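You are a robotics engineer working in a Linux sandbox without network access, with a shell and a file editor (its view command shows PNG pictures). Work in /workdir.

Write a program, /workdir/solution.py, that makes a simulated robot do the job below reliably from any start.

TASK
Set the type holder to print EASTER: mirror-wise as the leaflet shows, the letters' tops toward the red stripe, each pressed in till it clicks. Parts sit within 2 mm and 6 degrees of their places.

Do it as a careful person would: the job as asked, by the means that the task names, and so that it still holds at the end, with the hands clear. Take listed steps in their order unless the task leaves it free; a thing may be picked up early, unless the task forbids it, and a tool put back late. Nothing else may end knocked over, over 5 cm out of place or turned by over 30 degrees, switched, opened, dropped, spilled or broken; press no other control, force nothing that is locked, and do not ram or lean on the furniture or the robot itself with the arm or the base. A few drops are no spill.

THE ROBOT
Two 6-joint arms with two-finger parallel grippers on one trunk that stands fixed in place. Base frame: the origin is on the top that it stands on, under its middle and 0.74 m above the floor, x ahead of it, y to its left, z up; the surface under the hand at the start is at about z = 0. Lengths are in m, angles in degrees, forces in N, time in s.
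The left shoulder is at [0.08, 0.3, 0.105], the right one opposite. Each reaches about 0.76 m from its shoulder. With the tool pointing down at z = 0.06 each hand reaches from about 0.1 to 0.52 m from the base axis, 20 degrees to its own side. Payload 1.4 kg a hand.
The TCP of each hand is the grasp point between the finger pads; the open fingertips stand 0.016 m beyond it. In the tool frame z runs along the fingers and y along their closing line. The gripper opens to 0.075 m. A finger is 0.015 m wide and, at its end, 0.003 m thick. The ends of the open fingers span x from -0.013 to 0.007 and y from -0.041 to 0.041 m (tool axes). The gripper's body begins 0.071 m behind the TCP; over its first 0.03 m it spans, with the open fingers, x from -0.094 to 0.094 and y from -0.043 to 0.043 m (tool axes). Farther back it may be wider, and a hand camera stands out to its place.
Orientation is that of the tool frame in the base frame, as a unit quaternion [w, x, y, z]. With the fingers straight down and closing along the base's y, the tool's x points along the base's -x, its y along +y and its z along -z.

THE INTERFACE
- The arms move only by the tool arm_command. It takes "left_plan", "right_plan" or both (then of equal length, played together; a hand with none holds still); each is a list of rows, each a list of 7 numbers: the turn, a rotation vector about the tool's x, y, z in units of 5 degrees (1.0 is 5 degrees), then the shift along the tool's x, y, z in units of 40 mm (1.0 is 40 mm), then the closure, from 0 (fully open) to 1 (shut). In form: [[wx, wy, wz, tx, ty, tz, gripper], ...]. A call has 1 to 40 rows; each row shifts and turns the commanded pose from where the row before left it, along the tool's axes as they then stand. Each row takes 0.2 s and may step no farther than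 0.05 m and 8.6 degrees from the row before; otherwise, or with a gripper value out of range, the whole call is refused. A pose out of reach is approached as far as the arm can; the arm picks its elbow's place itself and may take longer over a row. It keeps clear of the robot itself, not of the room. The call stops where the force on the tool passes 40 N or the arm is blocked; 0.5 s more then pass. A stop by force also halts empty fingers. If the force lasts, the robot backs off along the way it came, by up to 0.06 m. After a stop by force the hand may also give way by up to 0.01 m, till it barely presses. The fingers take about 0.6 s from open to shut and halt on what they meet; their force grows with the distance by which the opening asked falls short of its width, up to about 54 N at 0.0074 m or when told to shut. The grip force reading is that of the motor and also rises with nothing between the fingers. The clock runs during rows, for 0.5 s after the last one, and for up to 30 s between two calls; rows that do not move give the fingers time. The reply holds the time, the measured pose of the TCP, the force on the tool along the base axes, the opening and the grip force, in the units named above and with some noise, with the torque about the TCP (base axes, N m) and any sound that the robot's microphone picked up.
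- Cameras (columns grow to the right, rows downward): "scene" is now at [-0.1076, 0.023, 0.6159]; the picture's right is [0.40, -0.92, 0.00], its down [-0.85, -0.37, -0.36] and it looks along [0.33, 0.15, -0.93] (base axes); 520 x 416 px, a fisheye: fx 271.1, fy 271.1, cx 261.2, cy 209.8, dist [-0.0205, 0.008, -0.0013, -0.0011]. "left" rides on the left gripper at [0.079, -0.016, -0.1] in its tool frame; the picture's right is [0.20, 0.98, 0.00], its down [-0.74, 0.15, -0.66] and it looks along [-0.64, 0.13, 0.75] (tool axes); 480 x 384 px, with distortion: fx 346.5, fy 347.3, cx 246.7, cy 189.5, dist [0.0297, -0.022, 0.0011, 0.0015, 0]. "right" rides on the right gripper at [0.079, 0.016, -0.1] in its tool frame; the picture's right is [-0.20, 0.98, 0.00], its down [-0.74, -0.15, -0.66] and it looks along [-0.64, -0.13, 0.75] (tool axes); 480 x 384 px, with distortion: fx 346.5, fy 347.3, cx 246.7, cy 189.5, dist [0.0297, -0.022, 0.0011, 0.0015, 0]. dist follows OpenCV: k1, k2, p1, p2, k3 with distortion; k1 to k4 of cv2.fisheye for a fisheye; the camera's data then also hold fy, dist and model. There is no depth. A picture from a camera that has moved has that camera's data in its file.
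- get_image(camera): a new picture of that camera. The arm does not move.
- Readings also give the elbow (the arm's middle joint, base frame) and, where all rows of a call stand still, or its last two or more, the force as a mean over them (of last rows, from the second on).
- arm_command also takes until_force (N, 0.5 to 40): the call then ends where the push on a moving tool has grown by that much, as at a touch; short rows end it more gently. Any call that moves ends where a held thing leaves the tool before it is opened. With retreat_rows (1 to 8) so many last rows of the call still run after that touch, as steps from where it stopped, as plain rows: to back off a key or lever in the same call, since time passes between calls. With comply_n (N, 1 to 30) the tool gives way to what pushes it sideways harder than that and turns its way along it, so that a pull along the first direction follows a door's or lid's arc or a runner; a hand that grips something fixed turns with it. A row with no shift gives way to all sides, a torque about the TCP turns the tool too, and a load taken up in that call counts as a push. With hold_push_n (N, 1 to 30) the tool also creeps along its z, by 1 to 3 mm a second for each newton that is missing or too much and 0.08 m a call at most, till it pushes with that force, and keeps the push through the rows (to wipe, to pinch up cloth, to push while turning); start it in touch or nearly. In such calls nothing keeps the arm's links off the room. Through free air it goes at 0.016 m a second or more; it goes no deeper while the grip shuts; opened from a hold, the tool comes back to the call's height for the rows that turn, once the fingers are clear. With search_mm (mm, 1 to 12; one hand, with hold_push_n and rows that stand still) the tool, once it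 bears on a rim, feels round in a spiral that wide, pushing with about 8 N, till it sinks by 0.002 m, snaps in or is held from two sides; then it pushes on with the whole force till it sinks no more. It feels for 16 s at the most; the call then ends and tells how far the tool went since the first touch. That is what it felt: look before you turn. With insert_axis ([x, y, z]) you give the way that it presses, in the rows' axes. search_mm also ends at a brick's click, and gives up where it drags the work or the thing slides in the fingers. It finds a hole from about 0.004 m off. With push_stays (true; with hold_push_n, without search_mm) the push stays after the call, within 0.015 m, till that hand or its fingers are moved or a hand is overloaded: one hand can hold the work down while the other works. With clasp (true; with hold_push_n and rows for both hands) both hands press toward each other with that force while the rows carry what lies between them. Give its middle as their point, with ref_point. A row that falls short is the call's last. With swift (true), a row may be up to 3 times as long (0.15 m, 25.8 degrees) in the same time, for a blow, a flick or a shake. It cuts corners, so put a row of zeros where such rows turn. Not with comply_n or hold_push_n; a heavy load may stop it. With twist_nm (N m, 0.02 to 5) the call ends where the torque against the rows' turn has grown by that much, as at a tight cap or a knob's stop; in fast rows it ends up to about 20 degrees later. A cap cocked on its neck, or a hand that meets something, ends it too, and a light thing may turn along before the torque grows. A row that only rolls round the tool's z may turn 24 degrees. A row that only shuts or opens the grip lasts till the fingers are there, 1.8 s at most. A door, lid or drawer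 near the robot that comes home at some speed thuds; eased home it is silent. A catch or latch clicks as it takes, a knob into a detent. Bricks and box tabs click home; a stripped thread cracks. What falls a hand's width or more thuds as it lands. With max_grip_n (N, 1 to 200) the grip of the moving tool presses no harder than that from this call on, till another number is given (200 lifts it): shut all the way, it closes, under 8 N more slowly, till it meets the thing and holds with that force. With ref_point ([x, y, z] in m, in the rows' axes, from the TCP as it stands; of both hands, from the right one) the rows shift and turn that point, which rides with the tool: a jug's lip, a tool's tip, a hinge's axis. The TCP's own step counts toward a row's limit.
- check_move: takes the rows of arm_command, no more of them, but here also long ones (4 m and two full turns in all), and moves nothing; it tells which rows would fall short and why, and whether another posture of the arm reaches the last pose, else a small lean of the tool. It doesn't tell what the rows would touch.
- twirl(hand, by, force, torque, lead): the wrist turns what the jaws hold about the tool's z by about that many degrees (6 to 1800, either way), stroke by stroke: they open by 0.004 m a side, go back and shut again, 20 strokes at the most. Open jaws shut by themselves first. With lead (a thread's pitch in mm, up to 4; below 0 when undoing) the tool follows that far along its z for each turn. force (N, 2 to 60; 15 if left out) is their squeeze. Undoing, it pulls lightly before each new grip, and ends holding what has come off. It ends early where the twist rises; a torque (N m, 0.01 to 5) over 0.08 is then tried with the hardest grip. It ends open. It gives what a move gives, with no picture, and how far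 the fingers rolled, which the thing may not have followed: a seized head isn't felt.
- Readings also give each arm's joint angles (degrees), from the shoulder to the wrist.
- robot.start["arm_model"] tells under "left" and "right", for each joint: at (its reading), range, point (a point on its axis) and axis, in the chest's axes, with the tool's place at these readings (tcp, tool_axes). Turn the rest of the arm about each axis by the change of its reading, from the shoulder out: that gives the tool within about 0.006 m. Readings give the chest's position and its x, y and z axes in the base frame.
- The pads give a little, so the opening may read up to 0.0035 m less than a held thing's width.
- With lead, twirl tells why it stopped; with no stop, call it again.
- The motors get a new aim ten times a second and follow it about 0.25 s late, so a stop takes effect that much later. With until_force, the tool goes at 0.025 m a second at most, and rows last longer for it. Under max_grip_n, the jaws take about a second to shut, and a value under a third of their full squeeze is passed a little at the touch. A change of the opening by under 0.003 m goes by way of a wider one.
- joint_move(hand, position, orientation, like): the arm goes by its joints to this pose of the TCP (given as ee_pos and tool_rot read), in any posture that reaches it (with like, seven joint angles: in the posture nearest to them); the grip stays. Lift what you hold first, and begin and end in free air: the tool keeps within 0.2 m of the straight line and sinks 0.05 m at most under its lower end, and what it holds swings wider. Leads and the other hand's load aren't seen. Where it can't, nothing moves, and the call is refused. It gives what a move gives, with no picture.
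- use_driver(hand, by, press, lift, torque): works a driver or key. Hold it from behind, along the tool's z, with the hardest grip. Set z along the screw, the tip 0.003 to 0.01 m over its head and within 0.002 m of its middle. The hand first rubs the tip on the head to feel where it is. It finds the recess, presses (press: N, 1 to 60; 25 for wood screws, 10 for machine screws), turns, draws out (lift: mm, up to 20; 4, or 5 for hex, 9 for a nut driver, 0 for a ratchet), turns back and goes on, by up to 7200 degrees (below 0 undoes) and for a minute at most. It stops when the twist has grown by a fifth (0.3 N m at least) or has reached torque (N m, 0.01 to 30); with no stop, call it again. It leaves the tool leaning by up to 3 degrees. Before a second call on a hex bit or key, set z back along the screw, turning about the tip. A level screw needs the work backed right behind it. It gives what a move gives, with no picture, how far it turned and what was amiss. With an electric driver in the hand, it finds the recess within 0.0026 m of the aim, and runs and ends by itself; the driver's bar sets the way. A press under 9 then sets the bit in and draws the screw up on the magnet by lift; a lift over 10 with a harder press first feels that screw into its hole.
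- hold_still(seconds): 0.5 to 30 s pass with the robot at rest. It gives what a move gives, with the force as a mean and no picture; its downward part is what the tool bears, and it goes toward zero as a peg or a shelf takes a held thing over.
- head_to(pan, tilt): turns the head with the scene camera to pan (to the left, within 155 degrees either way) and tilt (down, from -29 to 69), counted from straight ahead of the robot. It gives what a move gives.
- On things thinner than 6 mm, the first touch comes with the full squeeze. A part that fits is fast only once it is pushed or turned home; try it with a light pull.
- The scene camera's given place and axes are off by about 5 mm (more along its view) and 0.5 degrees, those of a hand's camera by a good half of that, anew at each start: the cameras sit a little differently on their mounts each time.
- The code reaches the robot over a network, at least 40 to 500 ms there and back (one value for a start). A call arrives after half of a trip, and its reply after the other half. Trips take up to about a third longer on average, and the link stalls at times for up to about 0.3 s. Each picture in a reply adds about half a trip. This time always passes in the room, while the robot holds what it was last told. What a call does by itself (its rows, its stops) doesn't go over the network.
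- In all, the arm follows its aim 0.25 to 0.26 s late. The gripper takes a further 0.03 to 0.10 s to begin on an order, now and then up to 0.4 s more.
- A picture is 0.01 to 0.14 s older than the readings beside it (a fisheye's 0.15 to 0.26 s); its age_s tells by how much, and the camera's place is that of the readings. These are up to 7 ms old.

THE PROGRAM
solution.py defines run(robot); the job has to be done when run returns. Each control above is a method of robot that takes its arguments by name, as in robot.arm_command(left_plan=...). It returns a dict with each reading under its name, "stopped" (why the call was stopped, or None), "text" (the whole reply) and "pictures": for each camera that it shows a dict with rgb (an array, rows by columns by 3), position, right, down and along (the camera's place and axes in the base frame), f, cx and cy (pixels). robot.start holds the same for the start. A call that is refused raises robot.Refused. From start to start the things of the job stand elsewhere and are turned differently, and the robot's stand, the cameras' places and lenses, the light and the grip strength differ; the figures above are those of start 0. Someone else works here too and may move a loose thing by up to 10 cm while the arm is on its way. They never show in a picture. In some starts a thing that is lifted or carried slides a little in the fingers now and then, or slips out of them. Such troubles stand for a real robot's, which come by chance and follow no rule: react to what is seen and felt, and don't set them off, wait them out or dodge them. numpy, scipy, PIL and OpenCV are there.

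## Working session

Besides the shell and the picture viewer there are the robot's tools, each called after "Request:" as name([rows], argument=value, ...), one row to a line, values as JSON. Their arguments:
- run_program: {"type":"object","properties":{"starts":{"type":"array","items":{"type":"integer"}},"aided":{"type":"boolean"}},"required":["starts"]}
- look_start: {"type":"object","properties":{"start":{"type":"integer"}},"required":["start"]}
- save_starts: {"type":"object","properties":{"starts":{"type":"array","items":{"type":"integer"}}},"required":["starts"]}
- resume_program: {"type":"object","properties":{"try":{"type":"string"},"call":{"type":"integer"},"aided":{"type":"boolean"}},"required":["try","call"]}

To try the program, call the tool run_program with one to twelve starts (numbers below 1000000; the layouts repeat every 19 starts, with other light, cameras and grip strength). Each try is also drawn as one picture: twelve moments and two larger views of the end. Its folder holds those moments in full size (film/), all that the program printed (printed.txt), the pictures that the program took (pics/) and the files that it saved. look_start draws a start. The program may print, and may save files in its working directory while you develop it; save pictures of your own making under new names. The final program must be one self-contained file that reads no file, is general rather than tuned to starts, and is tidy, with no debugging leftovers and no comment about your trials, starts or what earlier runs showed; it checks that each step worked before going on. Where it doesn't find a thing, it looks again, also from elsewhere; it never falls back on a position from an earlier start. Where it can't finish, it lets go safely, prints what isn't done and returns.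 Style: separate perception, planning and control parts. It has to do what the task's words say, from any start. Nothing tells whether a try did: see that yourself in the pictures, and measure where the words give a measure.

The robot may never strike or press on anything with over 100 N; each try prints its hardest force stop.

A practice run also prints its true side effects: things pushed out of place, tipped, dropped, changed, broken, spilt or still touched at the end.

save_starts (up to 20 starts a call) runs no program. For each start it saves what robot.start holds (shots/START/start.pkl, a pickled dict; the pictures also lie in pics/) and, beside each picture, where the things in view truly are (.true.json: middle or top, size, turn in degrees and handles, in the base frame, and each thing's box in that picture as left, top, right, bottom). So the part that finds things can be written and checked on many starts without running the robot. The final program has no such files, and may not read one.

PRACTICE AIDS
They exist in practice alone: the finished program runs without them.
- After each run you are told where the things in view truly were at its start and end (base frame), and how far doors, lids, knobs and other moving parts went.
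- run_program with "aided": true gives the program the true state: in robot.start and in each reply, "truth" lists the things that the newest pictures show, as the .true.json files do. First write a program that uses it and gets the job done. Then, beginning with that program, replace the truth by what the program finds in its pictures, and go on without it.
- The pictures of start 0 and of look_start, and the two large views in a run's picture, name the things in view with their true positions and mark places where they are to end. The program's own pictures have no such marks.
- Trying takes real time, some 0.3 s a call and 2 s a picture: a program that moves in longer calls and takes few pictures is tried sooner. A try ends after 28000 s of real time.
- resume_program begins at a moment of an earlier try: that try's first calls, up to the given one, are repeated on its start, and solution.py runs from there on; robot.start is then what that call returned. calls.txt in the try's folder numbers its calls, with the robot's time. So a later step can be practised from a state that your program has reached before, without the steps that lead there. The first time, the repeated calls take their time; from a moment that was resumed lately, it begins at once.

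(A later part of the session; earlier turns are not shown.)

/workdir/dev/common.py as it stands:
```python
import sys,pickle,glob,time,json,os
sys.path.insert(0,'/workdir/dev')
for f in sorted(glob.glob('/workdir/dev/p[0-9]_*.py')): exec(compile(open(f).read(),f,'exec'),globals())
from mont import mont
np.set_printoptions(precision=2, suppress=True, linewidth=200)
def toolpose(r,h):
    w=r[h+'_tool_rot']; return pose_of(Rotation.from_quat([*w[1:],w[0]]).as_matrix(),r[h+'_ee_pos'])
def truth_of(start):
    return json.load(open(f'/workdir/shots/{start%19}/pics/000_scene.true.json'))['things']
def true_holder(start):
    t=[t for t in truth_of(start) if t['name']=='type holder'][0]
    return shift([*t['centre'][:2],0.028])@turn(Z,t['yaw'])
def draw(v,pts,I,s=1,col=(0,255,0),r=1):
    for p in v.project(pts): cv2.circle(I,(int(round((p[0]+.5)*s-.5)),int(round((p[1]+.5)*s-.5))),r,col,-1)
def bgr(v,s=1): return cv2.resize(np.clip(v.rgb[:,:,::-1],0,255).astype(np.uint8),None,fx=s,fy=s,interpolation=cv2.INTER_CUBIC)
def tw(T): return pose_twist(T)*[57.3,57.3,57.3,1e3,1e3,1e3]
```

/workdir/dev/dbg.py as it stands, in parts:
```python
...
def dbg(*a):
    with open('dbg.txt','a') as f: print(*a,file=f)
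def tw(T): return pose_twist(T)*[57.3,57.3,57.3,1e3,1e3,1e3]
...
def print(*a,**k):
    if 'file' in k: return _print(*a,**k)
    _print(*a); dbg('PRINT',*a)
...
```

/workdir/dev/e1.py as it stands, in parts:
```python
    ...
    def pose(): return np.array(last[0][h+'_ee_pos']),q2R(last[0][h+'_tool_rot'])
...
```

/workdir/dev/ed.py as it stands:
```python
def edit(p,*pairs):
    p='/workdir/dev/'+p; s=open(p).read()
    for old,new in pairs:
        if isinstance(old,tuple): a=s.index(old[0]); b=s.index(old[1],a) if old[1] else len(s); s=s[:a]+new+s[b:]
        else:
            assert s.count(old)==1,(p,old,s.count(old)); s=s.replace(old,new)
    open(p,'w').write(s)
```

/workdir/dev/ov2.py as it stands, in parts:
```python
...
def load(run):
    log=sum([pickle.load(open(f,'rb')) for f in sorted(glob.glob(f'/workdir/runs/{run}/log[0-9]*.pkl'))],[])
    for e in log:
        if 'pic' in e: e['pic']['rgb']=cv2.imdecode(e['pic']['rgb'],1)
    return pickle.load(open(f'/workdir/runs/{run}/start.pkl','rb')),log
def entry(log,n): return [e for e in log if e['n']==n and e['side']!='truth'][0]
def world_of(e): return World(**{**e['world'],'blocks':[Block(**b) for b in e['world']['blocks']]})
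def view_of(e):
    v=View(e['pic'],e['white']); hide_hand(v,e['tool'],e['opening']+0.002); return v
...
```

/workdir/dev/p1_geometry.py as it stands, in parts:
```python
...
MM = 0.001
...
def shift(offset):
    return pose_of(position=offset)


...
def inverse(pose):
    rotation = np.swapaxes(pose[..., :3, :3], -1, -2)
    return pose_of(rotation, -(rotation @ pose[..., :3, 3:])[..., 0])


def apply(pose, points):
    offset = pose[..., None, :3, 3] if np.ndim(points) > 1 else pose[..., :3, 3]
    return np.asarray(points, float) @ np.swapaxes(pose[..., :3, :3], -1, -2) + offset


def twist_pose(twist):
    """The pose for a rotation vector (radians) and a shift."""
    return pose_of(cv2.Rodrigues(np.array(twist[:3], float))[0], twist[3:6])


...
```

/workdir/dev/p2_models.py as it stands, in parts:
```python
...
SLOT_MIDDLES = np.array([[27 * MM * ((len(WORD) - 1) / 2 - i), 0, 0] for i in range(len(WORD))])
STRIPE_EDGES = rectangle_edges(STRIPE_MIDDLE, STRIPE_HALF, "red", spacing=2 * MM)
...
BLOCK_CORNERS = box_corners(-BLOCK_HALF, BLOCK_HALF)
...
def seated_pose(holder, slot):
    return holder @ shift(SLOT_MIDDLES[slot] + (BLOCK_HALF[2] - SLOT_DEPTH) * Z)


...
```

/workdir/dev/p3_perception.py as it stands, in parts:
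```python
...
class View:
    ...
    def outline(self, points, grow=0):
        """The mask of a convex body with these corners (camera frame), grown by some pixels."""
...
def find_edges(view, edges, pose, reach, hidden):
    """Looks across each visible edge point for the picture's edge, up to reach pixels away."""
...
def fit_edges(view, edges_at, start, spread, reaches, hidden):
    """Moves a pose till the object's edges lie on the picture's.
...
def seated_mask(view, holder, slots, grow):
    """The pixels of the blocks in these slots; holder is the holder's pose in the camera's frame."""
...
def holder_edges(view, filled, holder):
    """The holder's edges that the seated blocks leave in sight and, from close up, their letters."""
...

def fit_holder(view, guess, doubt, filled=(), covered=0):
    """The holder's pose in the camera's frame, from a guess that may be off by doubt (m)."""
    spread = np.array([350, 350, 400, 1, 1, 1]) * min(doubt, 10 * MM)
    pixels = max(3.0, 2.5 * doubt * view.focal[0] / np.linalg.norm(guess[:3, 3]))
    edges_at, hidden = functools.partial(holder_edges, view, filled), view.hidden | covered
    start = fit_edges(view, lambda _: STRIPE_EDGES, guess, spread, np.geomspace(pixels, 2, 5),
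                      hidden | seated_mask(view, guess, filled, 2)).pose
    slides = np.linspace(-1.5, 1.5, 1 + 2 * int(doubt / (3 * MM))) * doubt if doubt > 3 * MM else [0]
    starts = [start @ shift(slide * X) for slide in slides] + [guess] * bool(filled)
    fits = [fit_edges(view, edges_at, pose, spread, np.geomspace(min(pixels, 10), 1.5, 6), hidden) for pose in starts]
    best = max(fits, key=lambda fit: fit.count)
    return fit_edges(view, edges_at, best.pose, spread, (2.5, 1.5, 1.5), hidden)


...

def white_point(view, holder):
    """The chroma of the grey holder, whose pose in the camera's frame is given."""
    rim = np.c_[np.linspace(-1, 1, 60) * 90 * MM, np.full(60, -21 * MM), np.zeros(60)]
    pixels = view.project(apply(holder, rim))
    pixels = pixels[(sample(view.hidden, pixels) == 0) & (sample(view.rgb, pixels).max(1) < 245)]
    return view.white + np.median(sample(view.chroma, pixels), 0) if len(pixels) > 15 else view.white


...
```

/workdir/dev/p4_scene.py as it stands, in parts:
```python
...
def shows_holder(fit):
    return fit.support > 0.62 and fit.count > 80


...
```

View /workdir/view/m.png

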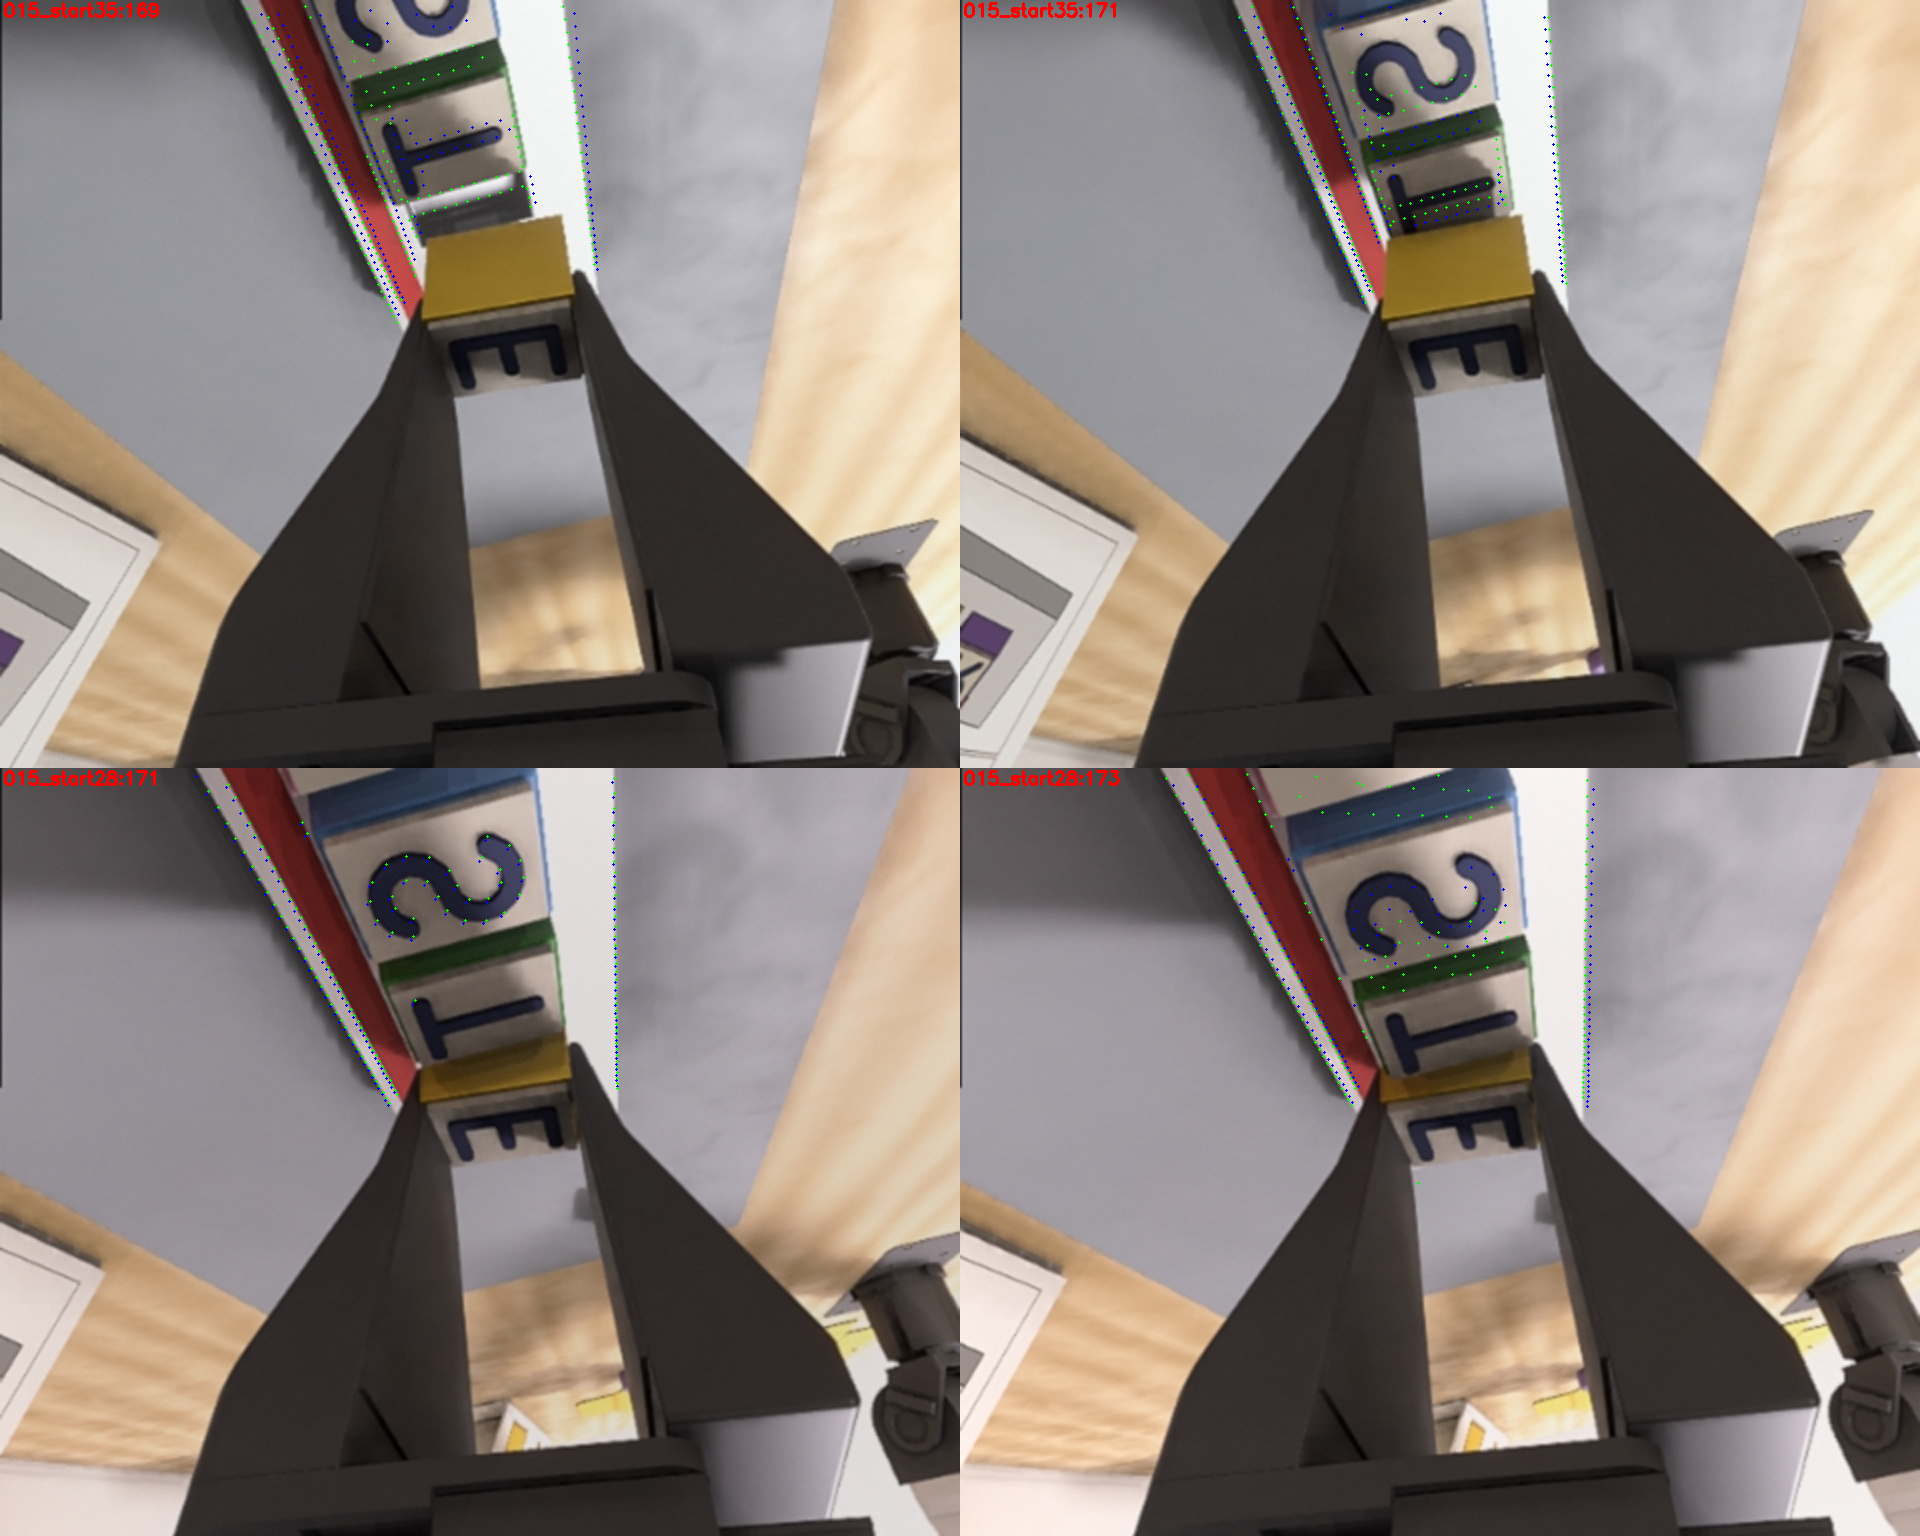

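```bash
cd /workdir/dev; cat > t20.py <<'E'
from ov2 import *
for a in sys.argv[1:]:
    run,n=a.split(':'); st,log=load(run); e=entry(log,int(n)); v=view_of(e); w=world_of(e)
    covered=v.outline(apply(e['load']['pose'],BLOCK_CORNERS),4) if e['load'] else 0
    G=inverse(e['camera'])@w.holder; doubt=6*MM
    spread = np.array([350, 350, 400, 1, 1, 1]) * doubt
    edges_at, hidden = functools.partial(holder_edges, v, w.filled), v.hidden | covered
    pixels = max(3.0, 2.5 * doubt * v.focal[0] / np.linalg.norm(G[:3, 3])); print(a,pixels)
    s=fit_edges(v, lambda _: STRIPE_EDGES, G, spread, np.geomspace(pixels, 2, 5), hidden | seated_mask(v, G, w.filled, 2)); print(' stripe',s.count,tw(inverse(G)@s.pose))
    for r in (10,6,4,3):
      for k in range(1,7):
        f=fit_edges(v,edges_at,G,spread,np.geomspace(r,1.5,6)[:k],hidden)
        if k in (1,2,6): print('  ',r,k,f.count,round(f.support,2),tw(inverse(G)@f.pose))
E
python3 t20.py 015_start35:169 015_start28:173
```

```text
015_start35:169 35.311941588060236
 stripe 79 [-0.89 -0.66  0.69  0.02  3.63 -7.51]
   10 1 167 0.95 [-0.13  0.22  0.92 -0.66  1.98  0.6 ]
   10 2 159 0.99 [-0.18  0.2   0.84 -0.77  1.88  0.5 ]
   10 6 139 0.87 [ 0.1   0.07  0.91 -0.54  1.96  0.84]
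   6 1 160 0.91 [-0.27  0.37  0.9  -0.77  1.97  0.44]
   6 2 158 0.98 [-0.16  0.23  0.86 -0.79  1.9   0.49]
   6 6 137 0.86 [ 0.1   0.08  0.9  -0.53  1.96  0.86]
   4 1 108 0.62 [ 0.51  0.55  0.66 -1.16  1.66 -0.02]
   4 2 167 0.99 [-0.05  0.18  0.93 -0.71  1.94  0.58]
   4 6 137 0.86 [ 0.1   0.1   0.9  -0.53  1.96  0.87]
   3 1 81 0.46 [ 0.95  0.32  0.4  -0.98  1.31  0.15]
   3 2 164 0.92 [-0.25  0.49  0.84 -1.02  1.88  0.18]
   3 6 137 0.86 [ 0.1   0.11  0.89 -0.53  1.96  0.87]
015_start28:173 42.7790982270905
 stripe 39 [-0.03  0.03 -0.14 -0.    0.16 -0.26]
   10 1 127 0.89 [ 0.25  0.05 -0.23  1.06  0.53 -0.95]
   10 2 134 0.94 [ 0.13  0.   -0.23  1.21  0.54 -0.9 ]
   10 6 105 0.74 [ 0.29  0.13 -0.22  1.21  0.62 -0.72]
   6 1 125 0.88 [ 0.39  0.01 -0.22  0.84  0.51 -0.98]
   6 2 136 0.94 [ 0.2  -0.   -0.23  1.11  0.54 -0.93]
   6 6 103 0.73 [ 0.27  0.1  -0.23  1.22  0.63 -0.71]
   4 1 117 0.82 [ 0.82  0.01 -0.22 -0.04  0.44 -1.03]
   4 2 135 0.93 [ 0.47 -0.1  -0.19  0.9   0.51 -0.92]
   4 6 102 0.71 [ 0.64  0.09 -0.24  0.98  0.57 -0.7 ]
   3 1 115 0.81 [ 0.86  0.01 -0.23 -0.44  0.4  -1.12]
   3 2 127 0.86 [ 0.57 -0.08 -0.2   0.51  0.48 -1.05]
   3 6 104 0.73 [ 0.34  0.01 -0.21  0.41  0.44 -1.29]
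```

```bash
cd /workdir; for s in 34 24; do awk '/SEAT  5/{f=1} /PROOFREAD/{f=0} f' runs/015_start$s/dbg.txt | grep -v "follow\|steer True" | cut -c1-170; echo; done
```

```text
  SEAT  5 
    #260 473s r 3 {'until_force': 12} (271,-104,82 y90 p-15) F [0.9, 1.3, 0.4] gap 26.8 
   #261 holder 0.82 153 True
   block [-7.4  8.4  0.  -2.3 -0.6 31.7] load [-0.4 -0.4 16.9] face 1.00
    #262 475s r 2 {'until_force': 12} (271,-105,86 y90 p-14) F [-1.0, 0.3, -1.5] gap 26.8 
   #263 holder 0.83 159 True
   block [-7.3  7.6  0.2 -0.3  0.3 35.7] load [-0.5 -0.4 17. ] face 1.00
    #264 477s r 4 {'until_force': 12} (269,-105,66 y90 p-13) F [-0.9, -1.2, -0.1] gap 26.8 
   #265 holder 0.78 131 True
   block [-6.7  6.3  0.5 -0.3 -1.1 15.9] load [-0.5 -0.4 17. ] face 1.00
  SLIDE_IN [1. 1.]
    #266 480s r 10 {'hold_push_n': 1.5} (269,-105,56 y90 p-13) F [0.3, -0.6, 1.7] gap 26.8 
   #267 holder 0.73 104 True
   block [-6.6  6.2  0.5 -0.6 -0.9  5.9] load [-0.5 -0.4 17. ] face 1.00
   corner [-2.3 -2.5  3.3]
    #268 482s r 8 {'hold_push_n': 1.5} (267,-102,58 y90 p-7) F [-0.1, -0.7, 3.1] gap 26.8 
  PRESS_HOME
    #269 485s r 10 {'hold_push_n': 10} (267,-102,57 y90 p-7) F [0.4, 0.3, 10.3] gap 26.8 
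   #270 holder 0.76 114 True
   block [ 0.6 -0.4  0.3 -2.4 -1.7  6.1] load [-0.5 -0.4 17. ] face 1.00
    #271 488s r 10 {'hold_push_n': 1.5} (267,-101,57 y90 p-7) F [-0.5, -0.7, 3.9] gap 26.8 
    #272 490s r 4  (267,-103,77 y90 p-6) F [-0.4, -0.2, -0.9] gap 26.8 
    #273 491s r 3 {'until_force': 12} (267,-104,86 y89 p-14) F [0.4, 0.6, 0.8] gap 26.8 
   #274 holder 0.88 140 True
   block [ 7.5  7.7  0.2 -1.6 -0.6 35.3] load [-0.3 -0.4 16.7] face 1.00
    #275 493s r 4 {'until_force': 12} (269,-106,68 y88 p-13) F [0.1, 0.2, -0.3] gap 26.8 
   #276 holder 0.80 130 True
   block [ 7.3  6.8 -0.5 -0.7  1.  17.3] load [-0.3 -0.4 16.7] face 1.00
    #277 494s r 2 {'until_force': 12} (269,-106,65 y88 p-14) F [-0.4, 0.2, -0.3] gap 26.8 
   #278 holder 0.77 121 True
   block [ 7.4  6.7 -0.5  0.1  0.7 14.4] load [-0.3 -0.4 16.7] face 1.00
  SLIDE_IN [ 1. -1.]
    #279 497s r 10 {'hold_push_n': 1.5} (269,-106,57 y88 p-14) F [-0.6, 1.0, 2.2] gap 26.8 
   #280 holder 0.76 102 True
   block [ 7.3  7.  -0.7 -0.4  1.3  6.4] load [-0.3 -0.4 16.7] face 1.00
   corner [-2.3 -3.1  3.5]
    #281 500s r 7 {'hold_push_n': 1.5} (272,-103,57 y89 p-8) F [0.0, -0.4, 1.8] gap 26.8 
  PRESS_HOME
    #282 502s r 10 {'hold_push_n': 10} (272,-103,57 y88 p-8) F [-1.4, -0.5, 9.9] gap 26.8 
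   #283 holder 0.76 108 True
   block [ 1.   0.8 -0.6 -1.6  3.3  6.4] load [-0.3 -0.4 16.7] face 1.00
    #284 505s r 10 {'hold_push_n': 1.5} (273,-103,57 y88 p-8) F [-1.5, 0.4, 1.9] gap 26.8 
    #285 507s r 4  (271,-105,73 y89 p-6) F [0.0, 0.2, -0.6] gap 26.8 
    #286 508s r 3 {'until_force': 12} (270,-105,85 y90 p-14) F [-1.0, 0.4, -0.2] gap 26.8 
   #287 holder 0.83 157 True
   block [-7.4  8.   0.4 -1.9 -1.5 34.9] load [-0.4 -0.4 16.9] face 1.00
    #288 510s r 4 {'until_force': 12} (271,-106,67 y90 p-14) F [-0.1, 0.4, -0.2] gap 26.8 
   #289 holder 0.79 148 True
   block [-7.2  6.8  0.4  0.   0.2 17.2] load [-0.4 -0.4 16.9] face 1.00
    #290 512s r 2 {'until_force': 12} (271,-106,65 y90 p-14) F [0.1, 0.0, 0.8] gap 26.8 
   #291 holder 0.80 144 True
   block [-7.   6.9  0.4 -0.2  0.4 14.8] load [-0.4 -0.4 16.9] face 1.00
  SLIDE_IN [1. 1.]
    #292 514s r 10 {'hold_push_n': 1.5} (272,-105,54 y90 p-14) F [0.3, -0.1, 0.7] gap 26.8 
   #293 holder 0.75 109 True
   block [-6.6  6.9  0.4 -0.5  1.3  3.9] load [-0.4 -0.4 16.9] face 1.00
   corner [-2.3 -0.3  1.2]
    #294 517s r 8 {'hold_push_n': 1.5} (269,-102,50 y89 p-8) F [-0.4, -0.7, 3.3] gap 26.8  heard: snap
  PRESS_HOME
    #295 520s r 10 {'hold_push_n': 10} (269,-102,49 y89 p-8) F [-0.4, -0.4, 8.7] gap 26.8 
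    #296 522s r 10 {'hold_push_n': 1.5} (269,-102,50 y89 p-8) F [0.1, -0.4, 2.2] gap 26.8 
    #297 524s r 2  (269,-104,45 y89 p-7) F [-0.1, 0.7, -0.7] gap 40.9 
    #298 525s r 5  (269,-105,73 y89 p-6) F [-0.9, 0.4, -0.7] gap 40.9 
  GIVE_UP 5

  SEAT  5 
    #287 512s r 3 {'until_force': 12} (312,-53,85 y88 p-7) F [0.4, -0.9, 0.2] gap 27.1 
   #288 holder 0.80 116 True
   block [ 6.8  7.5 -0.1  1.2  0.2 33.5] load [-0.9  0.2 16.9] face 1.00
    #289 514s r 3 {'until_force': 12} (311,-51,68 y88 p-7) F [-0.6, 0.1, 0.1] gap 27.1 
   #290 holder 0.81 124 True
   block [ 6.   7.5 -0.6  0.1  1.8 15.8] load [-0.9  0.2 16.9] face 1.00
  SLIDE_IN [ 1. -1.]
    #291 516s r 10 {'hold_push_n': 1.5} (311,-51,60 y88 p-7) F [0.0, -0.3, 1.1] gap 27.1 
   #292 holder 0.78 111 True
   block [ 6.2  7.3 -0.6 -0.4  1.9  7.2] load [-0.9  0.2 16.9] face 1.00
   corner [-2.4 -3.4  4.5]
    #293 519s r 9 {'hold_push_n': 1.5} (310,-52,59 y88 p-8) F [0.9, 0.6, 1.9] gap 27.0 
   #294 holder 0.89 108 True
   block [ 7.2  7.8 -0.6  0.6  1.2  6.8] load [-0.9  0.2 16.9] face 1.00
   corner [-1.5 -3.   3.8]
    #295 523s r 12 {'hold_push_n': 1.5} (314,-50,59 y89 p0) F [-1.8, -1.3, 3.6] gap 27.0 
  PRESS_HOME
    #296 525s r 10 {'hold_push_n': 10} (314,-50,58 y89 p0) F [-0.9, 1.5, 9.4] gap 27.0 
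   #297 holder 0.80 114 True
   block [ 0.5 -0.1 -0.2  0.1  2.2  6.9] load [-0.9  0.2 16.9] face 1.00
    #298 528s r 10 {'hold_push_n': 1.5} (314,-50,59 y89 p1) F [0.2, -0.9, 3.7] gap 27.0 
    #299 530s r 4  (312,-50,73 y89 p1) F [-0.4, -1.2, -0.3] gap 27.0 
    #300 531s r 3 {'until_force': 12} (313,-52,86 y90 p-7) F [-0.7, 0.2, -1.0] gap 27.0 
   #301 holder 0.77 116 True
   block [-7.7  7.9  0.3 -0.1 -0.6 34.5] load [-0.9  0.3 16.8] face 1.00
    #302 533s r 3 {'until_force': 12} (314,-52,69 y90 p-6) F [0.2, 0.3, 0.1] gap 27.0 
   #303 holder 0.78 120 True
   block [-7.   7.3  0.3  0.7  0.7 17.4] load [-0.9  0.3 16.8] face 1.00
    #304 534s r 2 {'until_force': 12} (312,-50,66 y90 p-6) F [-1.5, -1.7, 0.0] gap 27.0 
   #305 holder 0.77 119 True
   block [-7.   6.7  0.4 -0.8 -0.5 14.8] load [-0.9  0.3 16.8] face 1.00
  SLIDE_IN [1. 1.]
    #306 537s r 10 {'hold_push_n': 1.5} (313,-49,59 y90 p-6) F [0.5, 1.1, 2.6] gap 27.0 
   #307 holder 0.77 113 True
   block [-6.7  6.9  0.4 -2.1  0.2  7.6] load [-0.9  0.3 16.8] face 1.00
   corner [-4.  -1.4  4.8]
    #308 540s r 9 {'hold_push_n': 1.5} (315,-52,59 y90 p-7) F [0.0, 0.4, 2.3] gap 27.0 
   #309 holder 0.78 112 True
   block [-7.   7.5  0.7 -1.1  1.1  7.5] load [-0.9  0.3 16.8] face 1.00
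   corner [-3.2 -0.6  4.6]
    #310 542s r 8 {'hold_push_n': 1.5} (316,-55,57 y90 p-7) F [-0.9, 3.1, 1.5] gap 27.0 
   #311 holder 0.76 104 True
   block [-7.8  8.2  0.9  1.5  1.4  5.3] load [-0.9  0.3 16.8] face 1.00
   corner [-0.9 -0.5  2.1]
    #312 547s r 17 {'hold_push_n': 1.5} (311,-48,52 y90 p0) F [0.3, -1.6, 3.6] gap 27.0  heard: snap
  PRESS_HOME
    #313 549s r 10 {'hold_push_n': 10} (311,-48,51 y89 p0) F [0.8, -0.1, 9.0] gap 27.0 
    #314 552s r 10 {'hold_push_n': 1.5} (311,-48,52 y89 p0) F [-0.3, -1.5, 5.0] gap 27.0 
    #315 554s r 2  (311,-48,52 y89 p0) F [0.0, -0.2, -0.1] gap 41.1 
    #316 555s r 5  (312,-49,73 y89 p1) F [-0.4, -0.1, 0.1] gap 41.1 
  GIVE_UP 5
```

```bash
cd /workdir; cat > dev/corners.py <<'E'
import sys,glob,re
for d in sorted(sum([glob.glob(f'/workdir/runs/{int(r):03d}_*') for r in sys.argv[1:]],[])):
    t=open(d+'/dbg.txt').read()
    for part in t.split('  SEAT')[1:]:
        slot=part.split()[0]
        part=re.split(r'  (?:survey|PROOFREAD|GIVE_UP)',part)[0]
        for sl in part.split('SLIDE_IN')[1:]:
            m=re.search(r'#\d+ \d+s (\w) .*? y(-?\d+) p(-?\d+)',sl)
            out=[]
            for l in sl.split('\n'):
                if 'corner' in l: out.append('('+','.join(l.split('[')[1].strip(']').split())+')')
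                if 'PRESS_HOME' in l: out.append('H')
                if 'snap' in l: out.append('snap')
            print(d.split('start')[-1],slot,m[1],m[2],m[3],''.join(out),'' if 'snap' in out else '<<<<')
E
python3 dev/corners.py 14 15
```

```text
20 0 r 90 -6 (-3.2,-1.,6.6)(-2.6,-0.3,6.2)(-0.8,-0.8,2.8)snapH 
20 1 r 91 -6 (-2.4,-1.6,5.4)(-0.8,-0.4,1.8)snapH 
20 2 r 90 -7 (-2.9,-2.7,5.6)(-2.2,-2.3,5.3)(-1.3,-1.,0.1)snapH 
20 3 r 91 -21 (-4.5,-0.4,-0.8)snapH 
20 4 r 91 -6 (-3.5,-2.7,6.2)(-0.7,-0.6,3.3)snapH 
20 5 r 92 -7 (-3.1,-2.2,4.9)(-2.3,-1.6,4.5)(-1.2,-0.5,1.)snapH 
26 0 r -1 6 (-2.5,-1.9,6.8)(-1.6,-1.3,6.3)(-0.2,-1.1,2.7)snapH 
26 1 r 89 9 (-3.7,-3.,6.)(-2.2,-2.3,5.1)(-0.9,-1.1,0.1)snapH 
26 2 r 91 -6 (-3.6,-1.6,6.)(-2.7,-0.6,5.7)(-0.9,-0.5,1.8)snapH 
26 3 r 91 -7 (-2.9,-1.6,5.9)(-0.6,-0.7,3.8)snapH 
26 4 l -93 -9 (-2.9,-3.9,5.2)(-1.7,-3.3,4.8)(-0.3,-1.5,1.)snapH 
26 5 l -94 8 (-2.1,-1.9,4.5)(-1.5,-0.9,4.3)(-0.1,-1.1,2.8)snapH 
29 0 r 0 7 (-2.6,-2.4,5.5)(-1.3,-2.,4.9)(-0.1,-0.3,1.3)snapH 
29 1 r 91 -7 (-2.3,-1.8,5.7)(-0.6,-0.5,1.7)snapH 
29 2 r 92 -6 (-2.9,-1.9,6.3)(-0.6,-0.4,3.3)snapH 
29 3 r 90 9 (-2.3,-3.1,7.2)(0.1,-1.4,5.8)(-0.3,0.,2.9)snapH 
29 4 r 89 -7 (-2.6,-3.6,6.3)(-1.8,-3.1,5.9)(-0.8,-0.6,1.2)snapH 
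29 5 r 92 -6 (-2.1,-1.9,5.7)(-0.9,-0.1,3.6)snapH 
36 0 r -88 21 (-2.,-1.3,6.7)(0.,0.2,5.1)snapH 
36 1 r 92 -21 (-3.,-2.1,6.)(-0.7,0.1,5.2)(-1.,-0.2,2.9)snapH 
36 2 r 91 -6 (-2.9,-2.2,6.7)(-1.7,-0.8,6.4)(-0.4,-0.4,3.)snapH 
36 3 r 92 -7 (-2.7,-1.9,6.4)(-0.5,-0.4,2.9)snapH 
36 4 r 91 -6 (-2.6,-1.6,6.9)(-1.6,-0.5,6.5)(-0.4,-0.6,2.5)snapH 
36 5 r 92 -7 (-2.2,-1.7,6.4)(-1.7,-1.1,6.)(-0.3,-0.5,1.9)snapH 
24 0 r 1 7 (-2.4,-1.8,5.8)(-0.7,0.2,2.)snapH 
24 1 r 93 -6 (-3.3,-1.5,5.9)(-1.4,-0.4,5.3)(-0.1,-0.,2.4)snapH 
24 2 l -92 -16 (0.,-2.6,4.8)(0.5,-2.6,4.5)(0.3,-1.4,3.6)snapH 
24 3 r 90 -7 (-4.3,-1.7,6.3)(-3.1,-0.7,5.9)(-0.5,-0.7,2.7)snapH 
24 4 r 93 -7 (-2.2,-1.9,5.6)(-1.,0.2,3.1)snapH 
24 5 r 88 -7 (-2.4,-3.4,4.5)(-1.5,-3.,3.8)H <<<<
24 5 r 90 -6 (-4.,-1.4,4.8)(-3.2,-0.6,4.6)(-0.9,-0.5,2.1)snapH 
25 0 r 91 -6 (-0.7,-2.5,5.1)(-0.7,-1.9,4.7)(-0.8,-0.3,2.6)snapH 
25 1 r 90 -7 (-3.8,-3.2,5.5)(-3.3,-2.9,4.4)(-1.8,-1.8,-0.7)snapH 
25 2 r 93 -14 (-3.6,-1.4,5.6)(-3.,-0.7,5.3)(-1.4,-0.2,3.1)snapH 
25 3 r 90 -6 (-3.1,-2.4,5.3)(-1.9,-1.7,-1.2)snapH 
25 4 r 91 -7 (-2.4,-1.9,6.6)(-1.8,-1.2,6.1)(-0.5,-0.8,2.)snapH 
25 5 r 91 -6 (-2.4,-2.2,5.6)(-1.5,-1.,5.3)(-0.7,-0.5,1.2)snapH 
28 0 r 91 -7 (-2.8,-1.7,6.4)(-0.8,-0.4,2.5)snapH 
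28 1 r 89 -7 (-2.2,-2.5,5.9)(-1.5,-2.4,5.3)(0.2,-0.8,1.8)snapH 
28 2 r 89 -6 (-1.9,-3.7,6.3)(-0.5,-0.7,2.2)snapH 
28 3 r 90 -7 (-2.7,-2.4,6.6)(-1.2,-0.4,6.1)(-0.3,-0.8,1.9)snapH 
28 4 r 91 -21 (-2.3,-1.6,6.1) <<<<
28 4 r 91 -21  <<<<
28 4 r 91 -8 (-3.2,-1.8,6.2)(-2.,-0.8,5.7)(-0.8,-0.3,2.3)snapH 
28 5 r 88 -7 (-2.7,-2.4,5.7)(-2.1,-2.1,5.1)(-0.5,-1.,0.9)snapH 
30 0 r -87 7 (-2.9,-2.1,5.5)(-2.,-0.7,7.)(-0.2,0.1,4.7)snapH 
30 1 r 91 -6 (-2.5,-2.7,5.4)(-0.7,-0.8,1.6)snapH 
30 2 r 91 -5 (-2.5,-2.4,5.7)(-1.3,-0.6,1.2)snapH 
30 3 r 90 1 (-3.4,-3.3,5.9)(-1.2,-0.9,1.5)snapH 
30 4 r 91 -6 (-4.7,-1.3,7.3)(-2.5,-0.4,6.7)(-0.1,-0.7,4.1)(-0.6,-1.1,1.1)snapH 
30 5 r 92 -7 (-1.6,-2.1,5.6)(-0.,-0.4,2.4)snapH 
31 0 r 1 6 (-2.1,-1.3,5.4)(-1.6,-1.,5.1)(-0.2,-0.2,1.6)snapH 
31 1 r 89 -8 (-3.4,-4.3,6.5)(-2.8,-3.8,5.6)(0.7,-0.2,2.5)snapH 
31 2 r 89 -13 (-3.9,-2.7,5.2)(-3.6,-2.6,4.3)(-3.2,-2.3,-2.)snapH 
31 3 r 92 -14 (-3.,-2.2,5.8)(-1.5,-0.3,1.2)snapH 
31 4 r 90 -13 (-4.5,-2.3,5.6)(-4.1,-2.,4.8)(-2.2,-1.4,0.3)snapH 
31 5 l 91 10 (-0.5,-0.5,0.7)snapH 
32 0 r 91 -8 (-2.6,-1.6,5.6)(-1.3,-0.4,1.1)snapH 
32 1 r 91 -6 (-2.5,-2.,5.4)(-0.6,-0.5,1.7)snapH 
32 2 r 91 -6 (-2.7,-1.7,5.7)(-1.1,-0.3,2.9)snapH 
32 3 r 89 -7 (-2.5,-2.9,5.3)(-1.4,-1.1,0.5)snapH 
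32 4 r 92 -6 (-1.3,-2.,5.5)(-0.8,-0.2,2.1)snapH 
32 5 r 91 -6 (-1.2,-2.3,3.7)H <<<<
32 5 r 89 -6 (-2.7,-2.4,4.7)(-1.5,-1.3,-0.6)snapH 
33 0 r 92 -6 (-2.6,-1.7,6.9)(-0.8,-0.7,1.6)snapH 
33 1 r 90 -7 (-2.,-3.1,6.6)(-0.1,-2.,5.5)(-0.1,-0.6,2.1)snapH 
33 2 r 92 -14 (-3.6,-1.,6.3)(-2.7,-0.1,6.)(-0.7,-0.2,3.5)snapH 
33 3 r 92 -7 (-2.4,-2.2,6.1)(-0.7,-0.5,2.2)snapH 
33 4 r 92 -7 (-3.4,-1.1,6.9)(-2.7,-0.2,6.5)(-0.7,-0.3,3.1)snapH 
33 5 r 92 -14 (-3.,-2.6,6.1)(-0.9,-0.3,2.6)snapH 
34 0 r 0 16 (-2.8,-1.9,6.)(-0.6,0.1,3.3)snapH 
34 1 r -90 -2 (-3.6,-3.3,5.9)(-0.3,-0.2,3.)snapH 
34 2 r 90 2 (-3.5,-4.5,6.7)(-0.9,-0.6,2.9)snapH 
34 3 r 90 -7 (-3.,-1.9,6.2)(-1.3,-0.4,5.7)(-0.8,-0.9,1.5)snapH 
34 4 r 91 -7 (-2.5,-1.8,5.6)(-1.2,0.1,2.5)snapH 
34 5 r 90 -13 (-2.3,-2.5,3.3)H <<<<
34 5 r 88 -14 (-2.3,-3.1,3.5)H <<<<
34 5 r 90 -14 (-2.3,-0.3,1.2)snapH 
35 0 r 0 -1 (-2.1,-1.5,5.2)(-1.6,-1.2,4.9)(-0.5,0.2,0.7)snapH 
35 1 r 91 -7 (-1.7,-2.1,6.8)(-0.3,-1.5,6.5)(0.8,-0.3,2.2)snapH 
35 2 r 91 -6 (-0.9,-1.9,5.)(-1.,-0.8,0.5)snapH 
35 3 r 89 -6 (-2.7,-2.9,5.8)(-1.1,-0.9,1.2)snapH 
35 4 r 91 -14 (-2.6,-2.9,6.3)(-0.9,-0.6,2.5)snapH 
35 5 r 88 -6 (-1.4,-3.2,4.7)(-0.8,-2.8,3.9)H <<<<
35 5 r 90 -7 (-2.9,-0.9,5.)(-1.,-0.3,2.5)snapH 
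37 0 r 92 -6 (-2.8,-1.5,6.5)(-0.8,-0.3,2.8)snapH 
37 1 r -88 -1 (-3.9,-1.3,5.6)(-2.9,-0.8,5.2)(-0.1,-0.6,1.5)snapH 
37 2 r 90 -5 (-2.7,-2.4,6.1)(-2.1,-2.2,5.8)(-0.9,-1.,0.9)snapH 
37 3 r 91 -6 (-3.4,-2.4,6.4)(-1.2,-0.7,6.)(-0.7,-0.7,2.)snapH 
37 4 r 92 -8 (-2.6,-1.3,6.5)(-2.,-0.7,6.2)(-0.5,-0.2,3.3)snapH 
37 5 r 90 -5 (-2.4,-3.1,5.7)(-0.9,-0.9,0.9)snapH 
48 0 r 2 -8 (-2.5,-0.6,5.3)(-1.9,-0.,4.8)(-0.,0.5,3.1)snapH 
48 1 r -88 -1 (-3.3,-2.,5.9)(-2.6,-1.3,5.4)(-0.7,-0.7,1.)snapH 
48 2 r 92 -7 (-1.8,-1.6,6.4)(-0.4,-0.7,1.8)snapH 
48 3 r 92 -6 (-0.8,-2.4,5.3)(-0.4,-1.7,4.5)(-0.8,-0.6,0.8)snapH 
48 4 r 89 -7 (-4.3,-3.,6.4)(-3.6,-2.7,5.9)(-0.9,-0.8,1.)snapH 
48 5 r 91 1 (-3.9,-1.9,5.8)(-2.8,-1.1,5.6)(-0.6,-0.6,1.3)snapH 
```

```bash
cd /workdir/dev; cat > t21.py <<'E'
# replay of all close holder sightings, with perturbed guesses
from ov2 import *
import re
def cases(runs,every=1):
    for d in runs:
        run=os.path.basename(d); t=open(d+'/dbg.txt').read(); st,log=load(run); load.cache_clear()
        ns=[int(n) for n in re.findall(r'#(\d+) holder',t)]
        es={e['n']:e for e in log if e['side'] in ('left','right')}
        for n in ns[::every]:
            if n in es and es[n]['load']: yield run,es[n]
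if __name__=='__main__':
    rng=np.random.default_rng(0); part=int(sys.argv[1]); out=[]
    for run,e in cases(sorted(glob.glob('/workdir/runs/01[45]_*'))[part::2],2):
        v=view_of(e); w=world_of(e); covered=v.outline(apply(e['load']['pose'],BLOCK_CORNERS),4)
        G=inverse(e['camera'])@w.holder; t0=time.time()
        f=fit_holder(v,G,6*MM,w.filled,covered); dt=time.time()-t0
        slot=seated_pose(np.eye(4),len(w.filled))
        d0=tw(inverse(G@slot)@f.pose@slot)
        G2=G@slot@twist_pose(rng.normal(size=6)*[.02,.02,.02,.004,.003,.003])@inverse(slot)
        f2=fit_holder(v,G2,6*MM,w.filled,covered); d2=tw(inverse(f.pose@slot)@f2.pose@slot)
        out.append((run,e['n'],len(w.filled),f.support,f.count,d0,f2.support,f2.count,d2,dt,shows_holder(f2)))
    pickle.dump(out,open(f'/tmp/h{part}.pkl','wb'))
E
cat > t22.py <<'E'
import pickle,numpy as np
np.set_printoptions(precision=1,suppress=True,linewidth=200)
o=pickle.load(open('/tmp/h0.pkl','rb'))+pickle.load(open('/tmp/h1.pkl','rb'))
print(len(o),'time',np.mean([x[9] for x in o]),'support pct',np.percentile([x[3] for x in o],[0,1,5,50])*100,'count',np.percentile([x[4] for x in o],[0,1,5,50]))
print('d0 rms',np.sqrt(np.mean([x[5]**2 for x in o],0)),'d2 med',np.median([abs(x[8]) for x in o],0), 'd2 p90',np.percentile([abs(x[8]) for x in o],90,0))
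bad=[x for x in o if np.abs(x[8][3:]).max()>1.5 or abs(x[5][3])>4]; print(len(bad),'bad',sum(x[10] and np.abs(x[8][3:]).max()>1.5 for x in bad),'accepted')
for x in bad[:25]: print(x[0],x[1],x[2],'%.2f'%x[3],x[4],x[5],'%.2f'%x[6],x[7],x[8])
E
(python3 t21.py 0 & python3 t21.py 1; wait); python3 t22.py
```

```text
287 time 0.19419322778123596 support pct [56.7 72.9 76.4 89.2] count [ 93.  107.4 115.3 183. ]
d0 rms [0.5 0.5 0.2 0.9 0.6 1.1] d2 med [0. 0. 0. 0. 0. 0.] d2 p90 [0.2 0.3 0.  0.1 0.  0.1]
10 bad 3 accepted
015_start24 81 1 0.80 233 [ 1.4 -1.  -0.1 -0.5 -0.5  0.7] 0.51 142 [-2.  -1.2  0.3 24.7  0.4 -0.1]
015_start24 93 1 0.77 230 [ 1.  -1.1  0.1  0.5 -0.4  0.2] 0.31 101 [-1.8  0.   0.  -0.2 -9.7 -0.2]
015_start28 173 4 0.57 93 [ 0.9  0.1 -0.2 -6.6  0.7 -0.6] 0.87 123 [-1.   0.5 -0.2  7.3  0.2 -0. ]
015_start28 187 4 0.77 122 [ 0.2  0.2 -0.1 -0.3 -0.4  0. ] 0.19 30 [-2.3 -0.5  3.7 -8.5  1.3 -2.3]
015_start35 171 4 0.63 122 [-1.1  0.1  0.2  8.  -0.4  0.9] 0.83 153 [  1.3   0.2  -0.  -22.7  -0.2   0.2]
015_start35 184 4 0.76 133 [0.3 0.3 0.1 0.3 0.2 1.4] 0.19 36 [  0.2  -0.3   0.1 -16.    1.5   6.1]
015_start48 277 4 0.96 113 [-0.4 -0.8  0.1  0.5 -0.5  1.3] 0.58 59 [-2.5  0.3  0.1  2.9 -0.1  1.9]
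015_start32 128 1 0.84 254 [ 0.5 -0.6  0.1 -0.6  0.2  0.6] 0.43 124 [ 1.9  0.9 -3.7 -2.5 -7.1 -3.4]
015_start34 78 1 0.73 146 [ 0.5 -0.9  0.   0.7 -0.1  1.3] 0.68 136 [-0.1  0.6 -0.  -3.5  0.  -0.3]
015_start37 152 3 0.83 173 [ 0.1 -0.4  0.1  0.5 -0.3 -1. ] 0.18 38 [ 0.4  0.6 -0.1 -9.5  1.5  8.3]
```

```bash
cd /workdir/dev; python3 - <<'E'
from ed import edit
edit('p3_perception.py',
(("def fit_holder(","def white_point"),'''def holder_evidence(view, filled, pose, hidden):
    """Rises with each of the holder's edge points that shows at this pose, and falls with each that doesn't."""
    return np.sum(find_edges(view, holder_edges(view, filled, pose), pose, 2, hidden)[3] - 0.35)


def fit_holder(view, guess, doubt, filled=(), covered=0):
    """The holder's pose in the camera's frame, from a guess that may be off by doubt (m)."""
    spread = np.array([350, 350, 400, 1, 1, 1]) * min(doubt, 10 * MM)
    pixels = max(3.0, 2.5 * doubt * view.focal[0] / np.linalg.norm(guess[:3, 3]))
    edges_at, hidden = functools.partial(holder_edges, view, filled), view.hidden | covered
    start = fit_edges(view, lambda _: STRIPE_EDGES, guess, spread, np.geomspace(pixels, 2, 5),
                      hidden | seated_mask(view, guess, filled, 2)).pose
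    slides = np.linspace(-1.5, 1.5, 1 + 2 * int(doubt / (3 * MM))) * doubt if doubt > 3 * MM else [0]
    starts = [start @ shift(slide * X) for slide in slides] + [guess] * bool(filled)
    poses = [fit_edges(view, edges_at, pose, spread, np.geomspace(min(pixels, 10), 1.5, 6), hidden).pose
             for pose in starts]
    best = max(poses, key=lambda pose: holder_evidence(view, filled, pose, hidden))
    return fit_edges(view, edges_at, best, spread, (2.5, 1.5, 1.5), hidden)


def is_off_by_a_slot(view, fit, filled, covered):
    """Whether the picture suits the holder better one slot along, as all slots look alike."""
    pitch = SLOT_MIDDLES[0] - SLOT_MIDDLES[1]
    rivals = [fit_edges(view, functools.partial(holder_edges, view, filled), fit.pose @ shift(way * pitch),
                        np.repeat([0.3, 0.5 * MM], 3), (1.5,), view.hidden | covered) for way in (1, -1)]
    return any(rival.count > fit.count + 8 and rival.support > fit.support for rival in rivals)


'''))
E
(python3 t21.py 0 & python3 t21.py 1; wait); python3 t22.py
```

```text
287 time 0.20490516270494627 support pct [64.6 73.1 76.2 89. ] count [103.  107.4 115.  183. ]
d0 rms [0.5 0.5 0.2 0.7 0.6 1.1] d2 med [0. 0. 0. 0. 0. 0.] d2 p90 [0.3 0.3 0.  0.1 0.  0.1]
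8 bad 1 accepted
015_start24 81 1 0.81 233 [ 1.4 -1.  -0.1 -0.5 -0.5  0.7] 0.51 142 [-2.  -1.2  0.3 24.7  0.4 -0.1]
015_start24 93 1 0.74 224 [ 0.2 -1.   0.1  0.4 -0.3  0.1] 0.36 102 [ 1.5  0.8 -3.9 -2.4 -7.9 -3. ]
015_start28 187 4 0.77 122 [ 0.2  0.2 -0.1 -0.3 -0.4  0. ] 0.19 30 [-2.3 -0.5  3.7 -8.5  1.3 -2.3]
015_start35 171 4 0.65 115 [-0.8  0.3  0.2 -2.6 -0.5  1. ] 0.83 153 [  1.   -0.   -0.  -12.1  -0.2   0.1]
015_start35 184 4 0.76 133 [0.3 0.3 0.1 0.3 0.2 1.4] 0.19 36 [  0.2  -0.3   0.1 -16.    1.5   6.1]
015_start48 277 4 0.96 113 [-0.4 -0.8  0.1  0.5 -0.5  1.3] 0.58 59 [-2.5  0.3  0.1  2.9 -0.1  1.9]
015_start32 128 1 0.84 254 [ 0.5 -0.6  0.1 -0.6  0.2  0.6] 0.43 124 [ 1.9  0.9 -3.7 -2.5 -7.1 -3.4]
015_start37 152 3 0.83 173 [ 0.1 -0.4  0.1  0.5 -0.3 -1. ] 0.18 38 [ 0.4  0.6 -0.1 -9.5  1.5  8.3]
```

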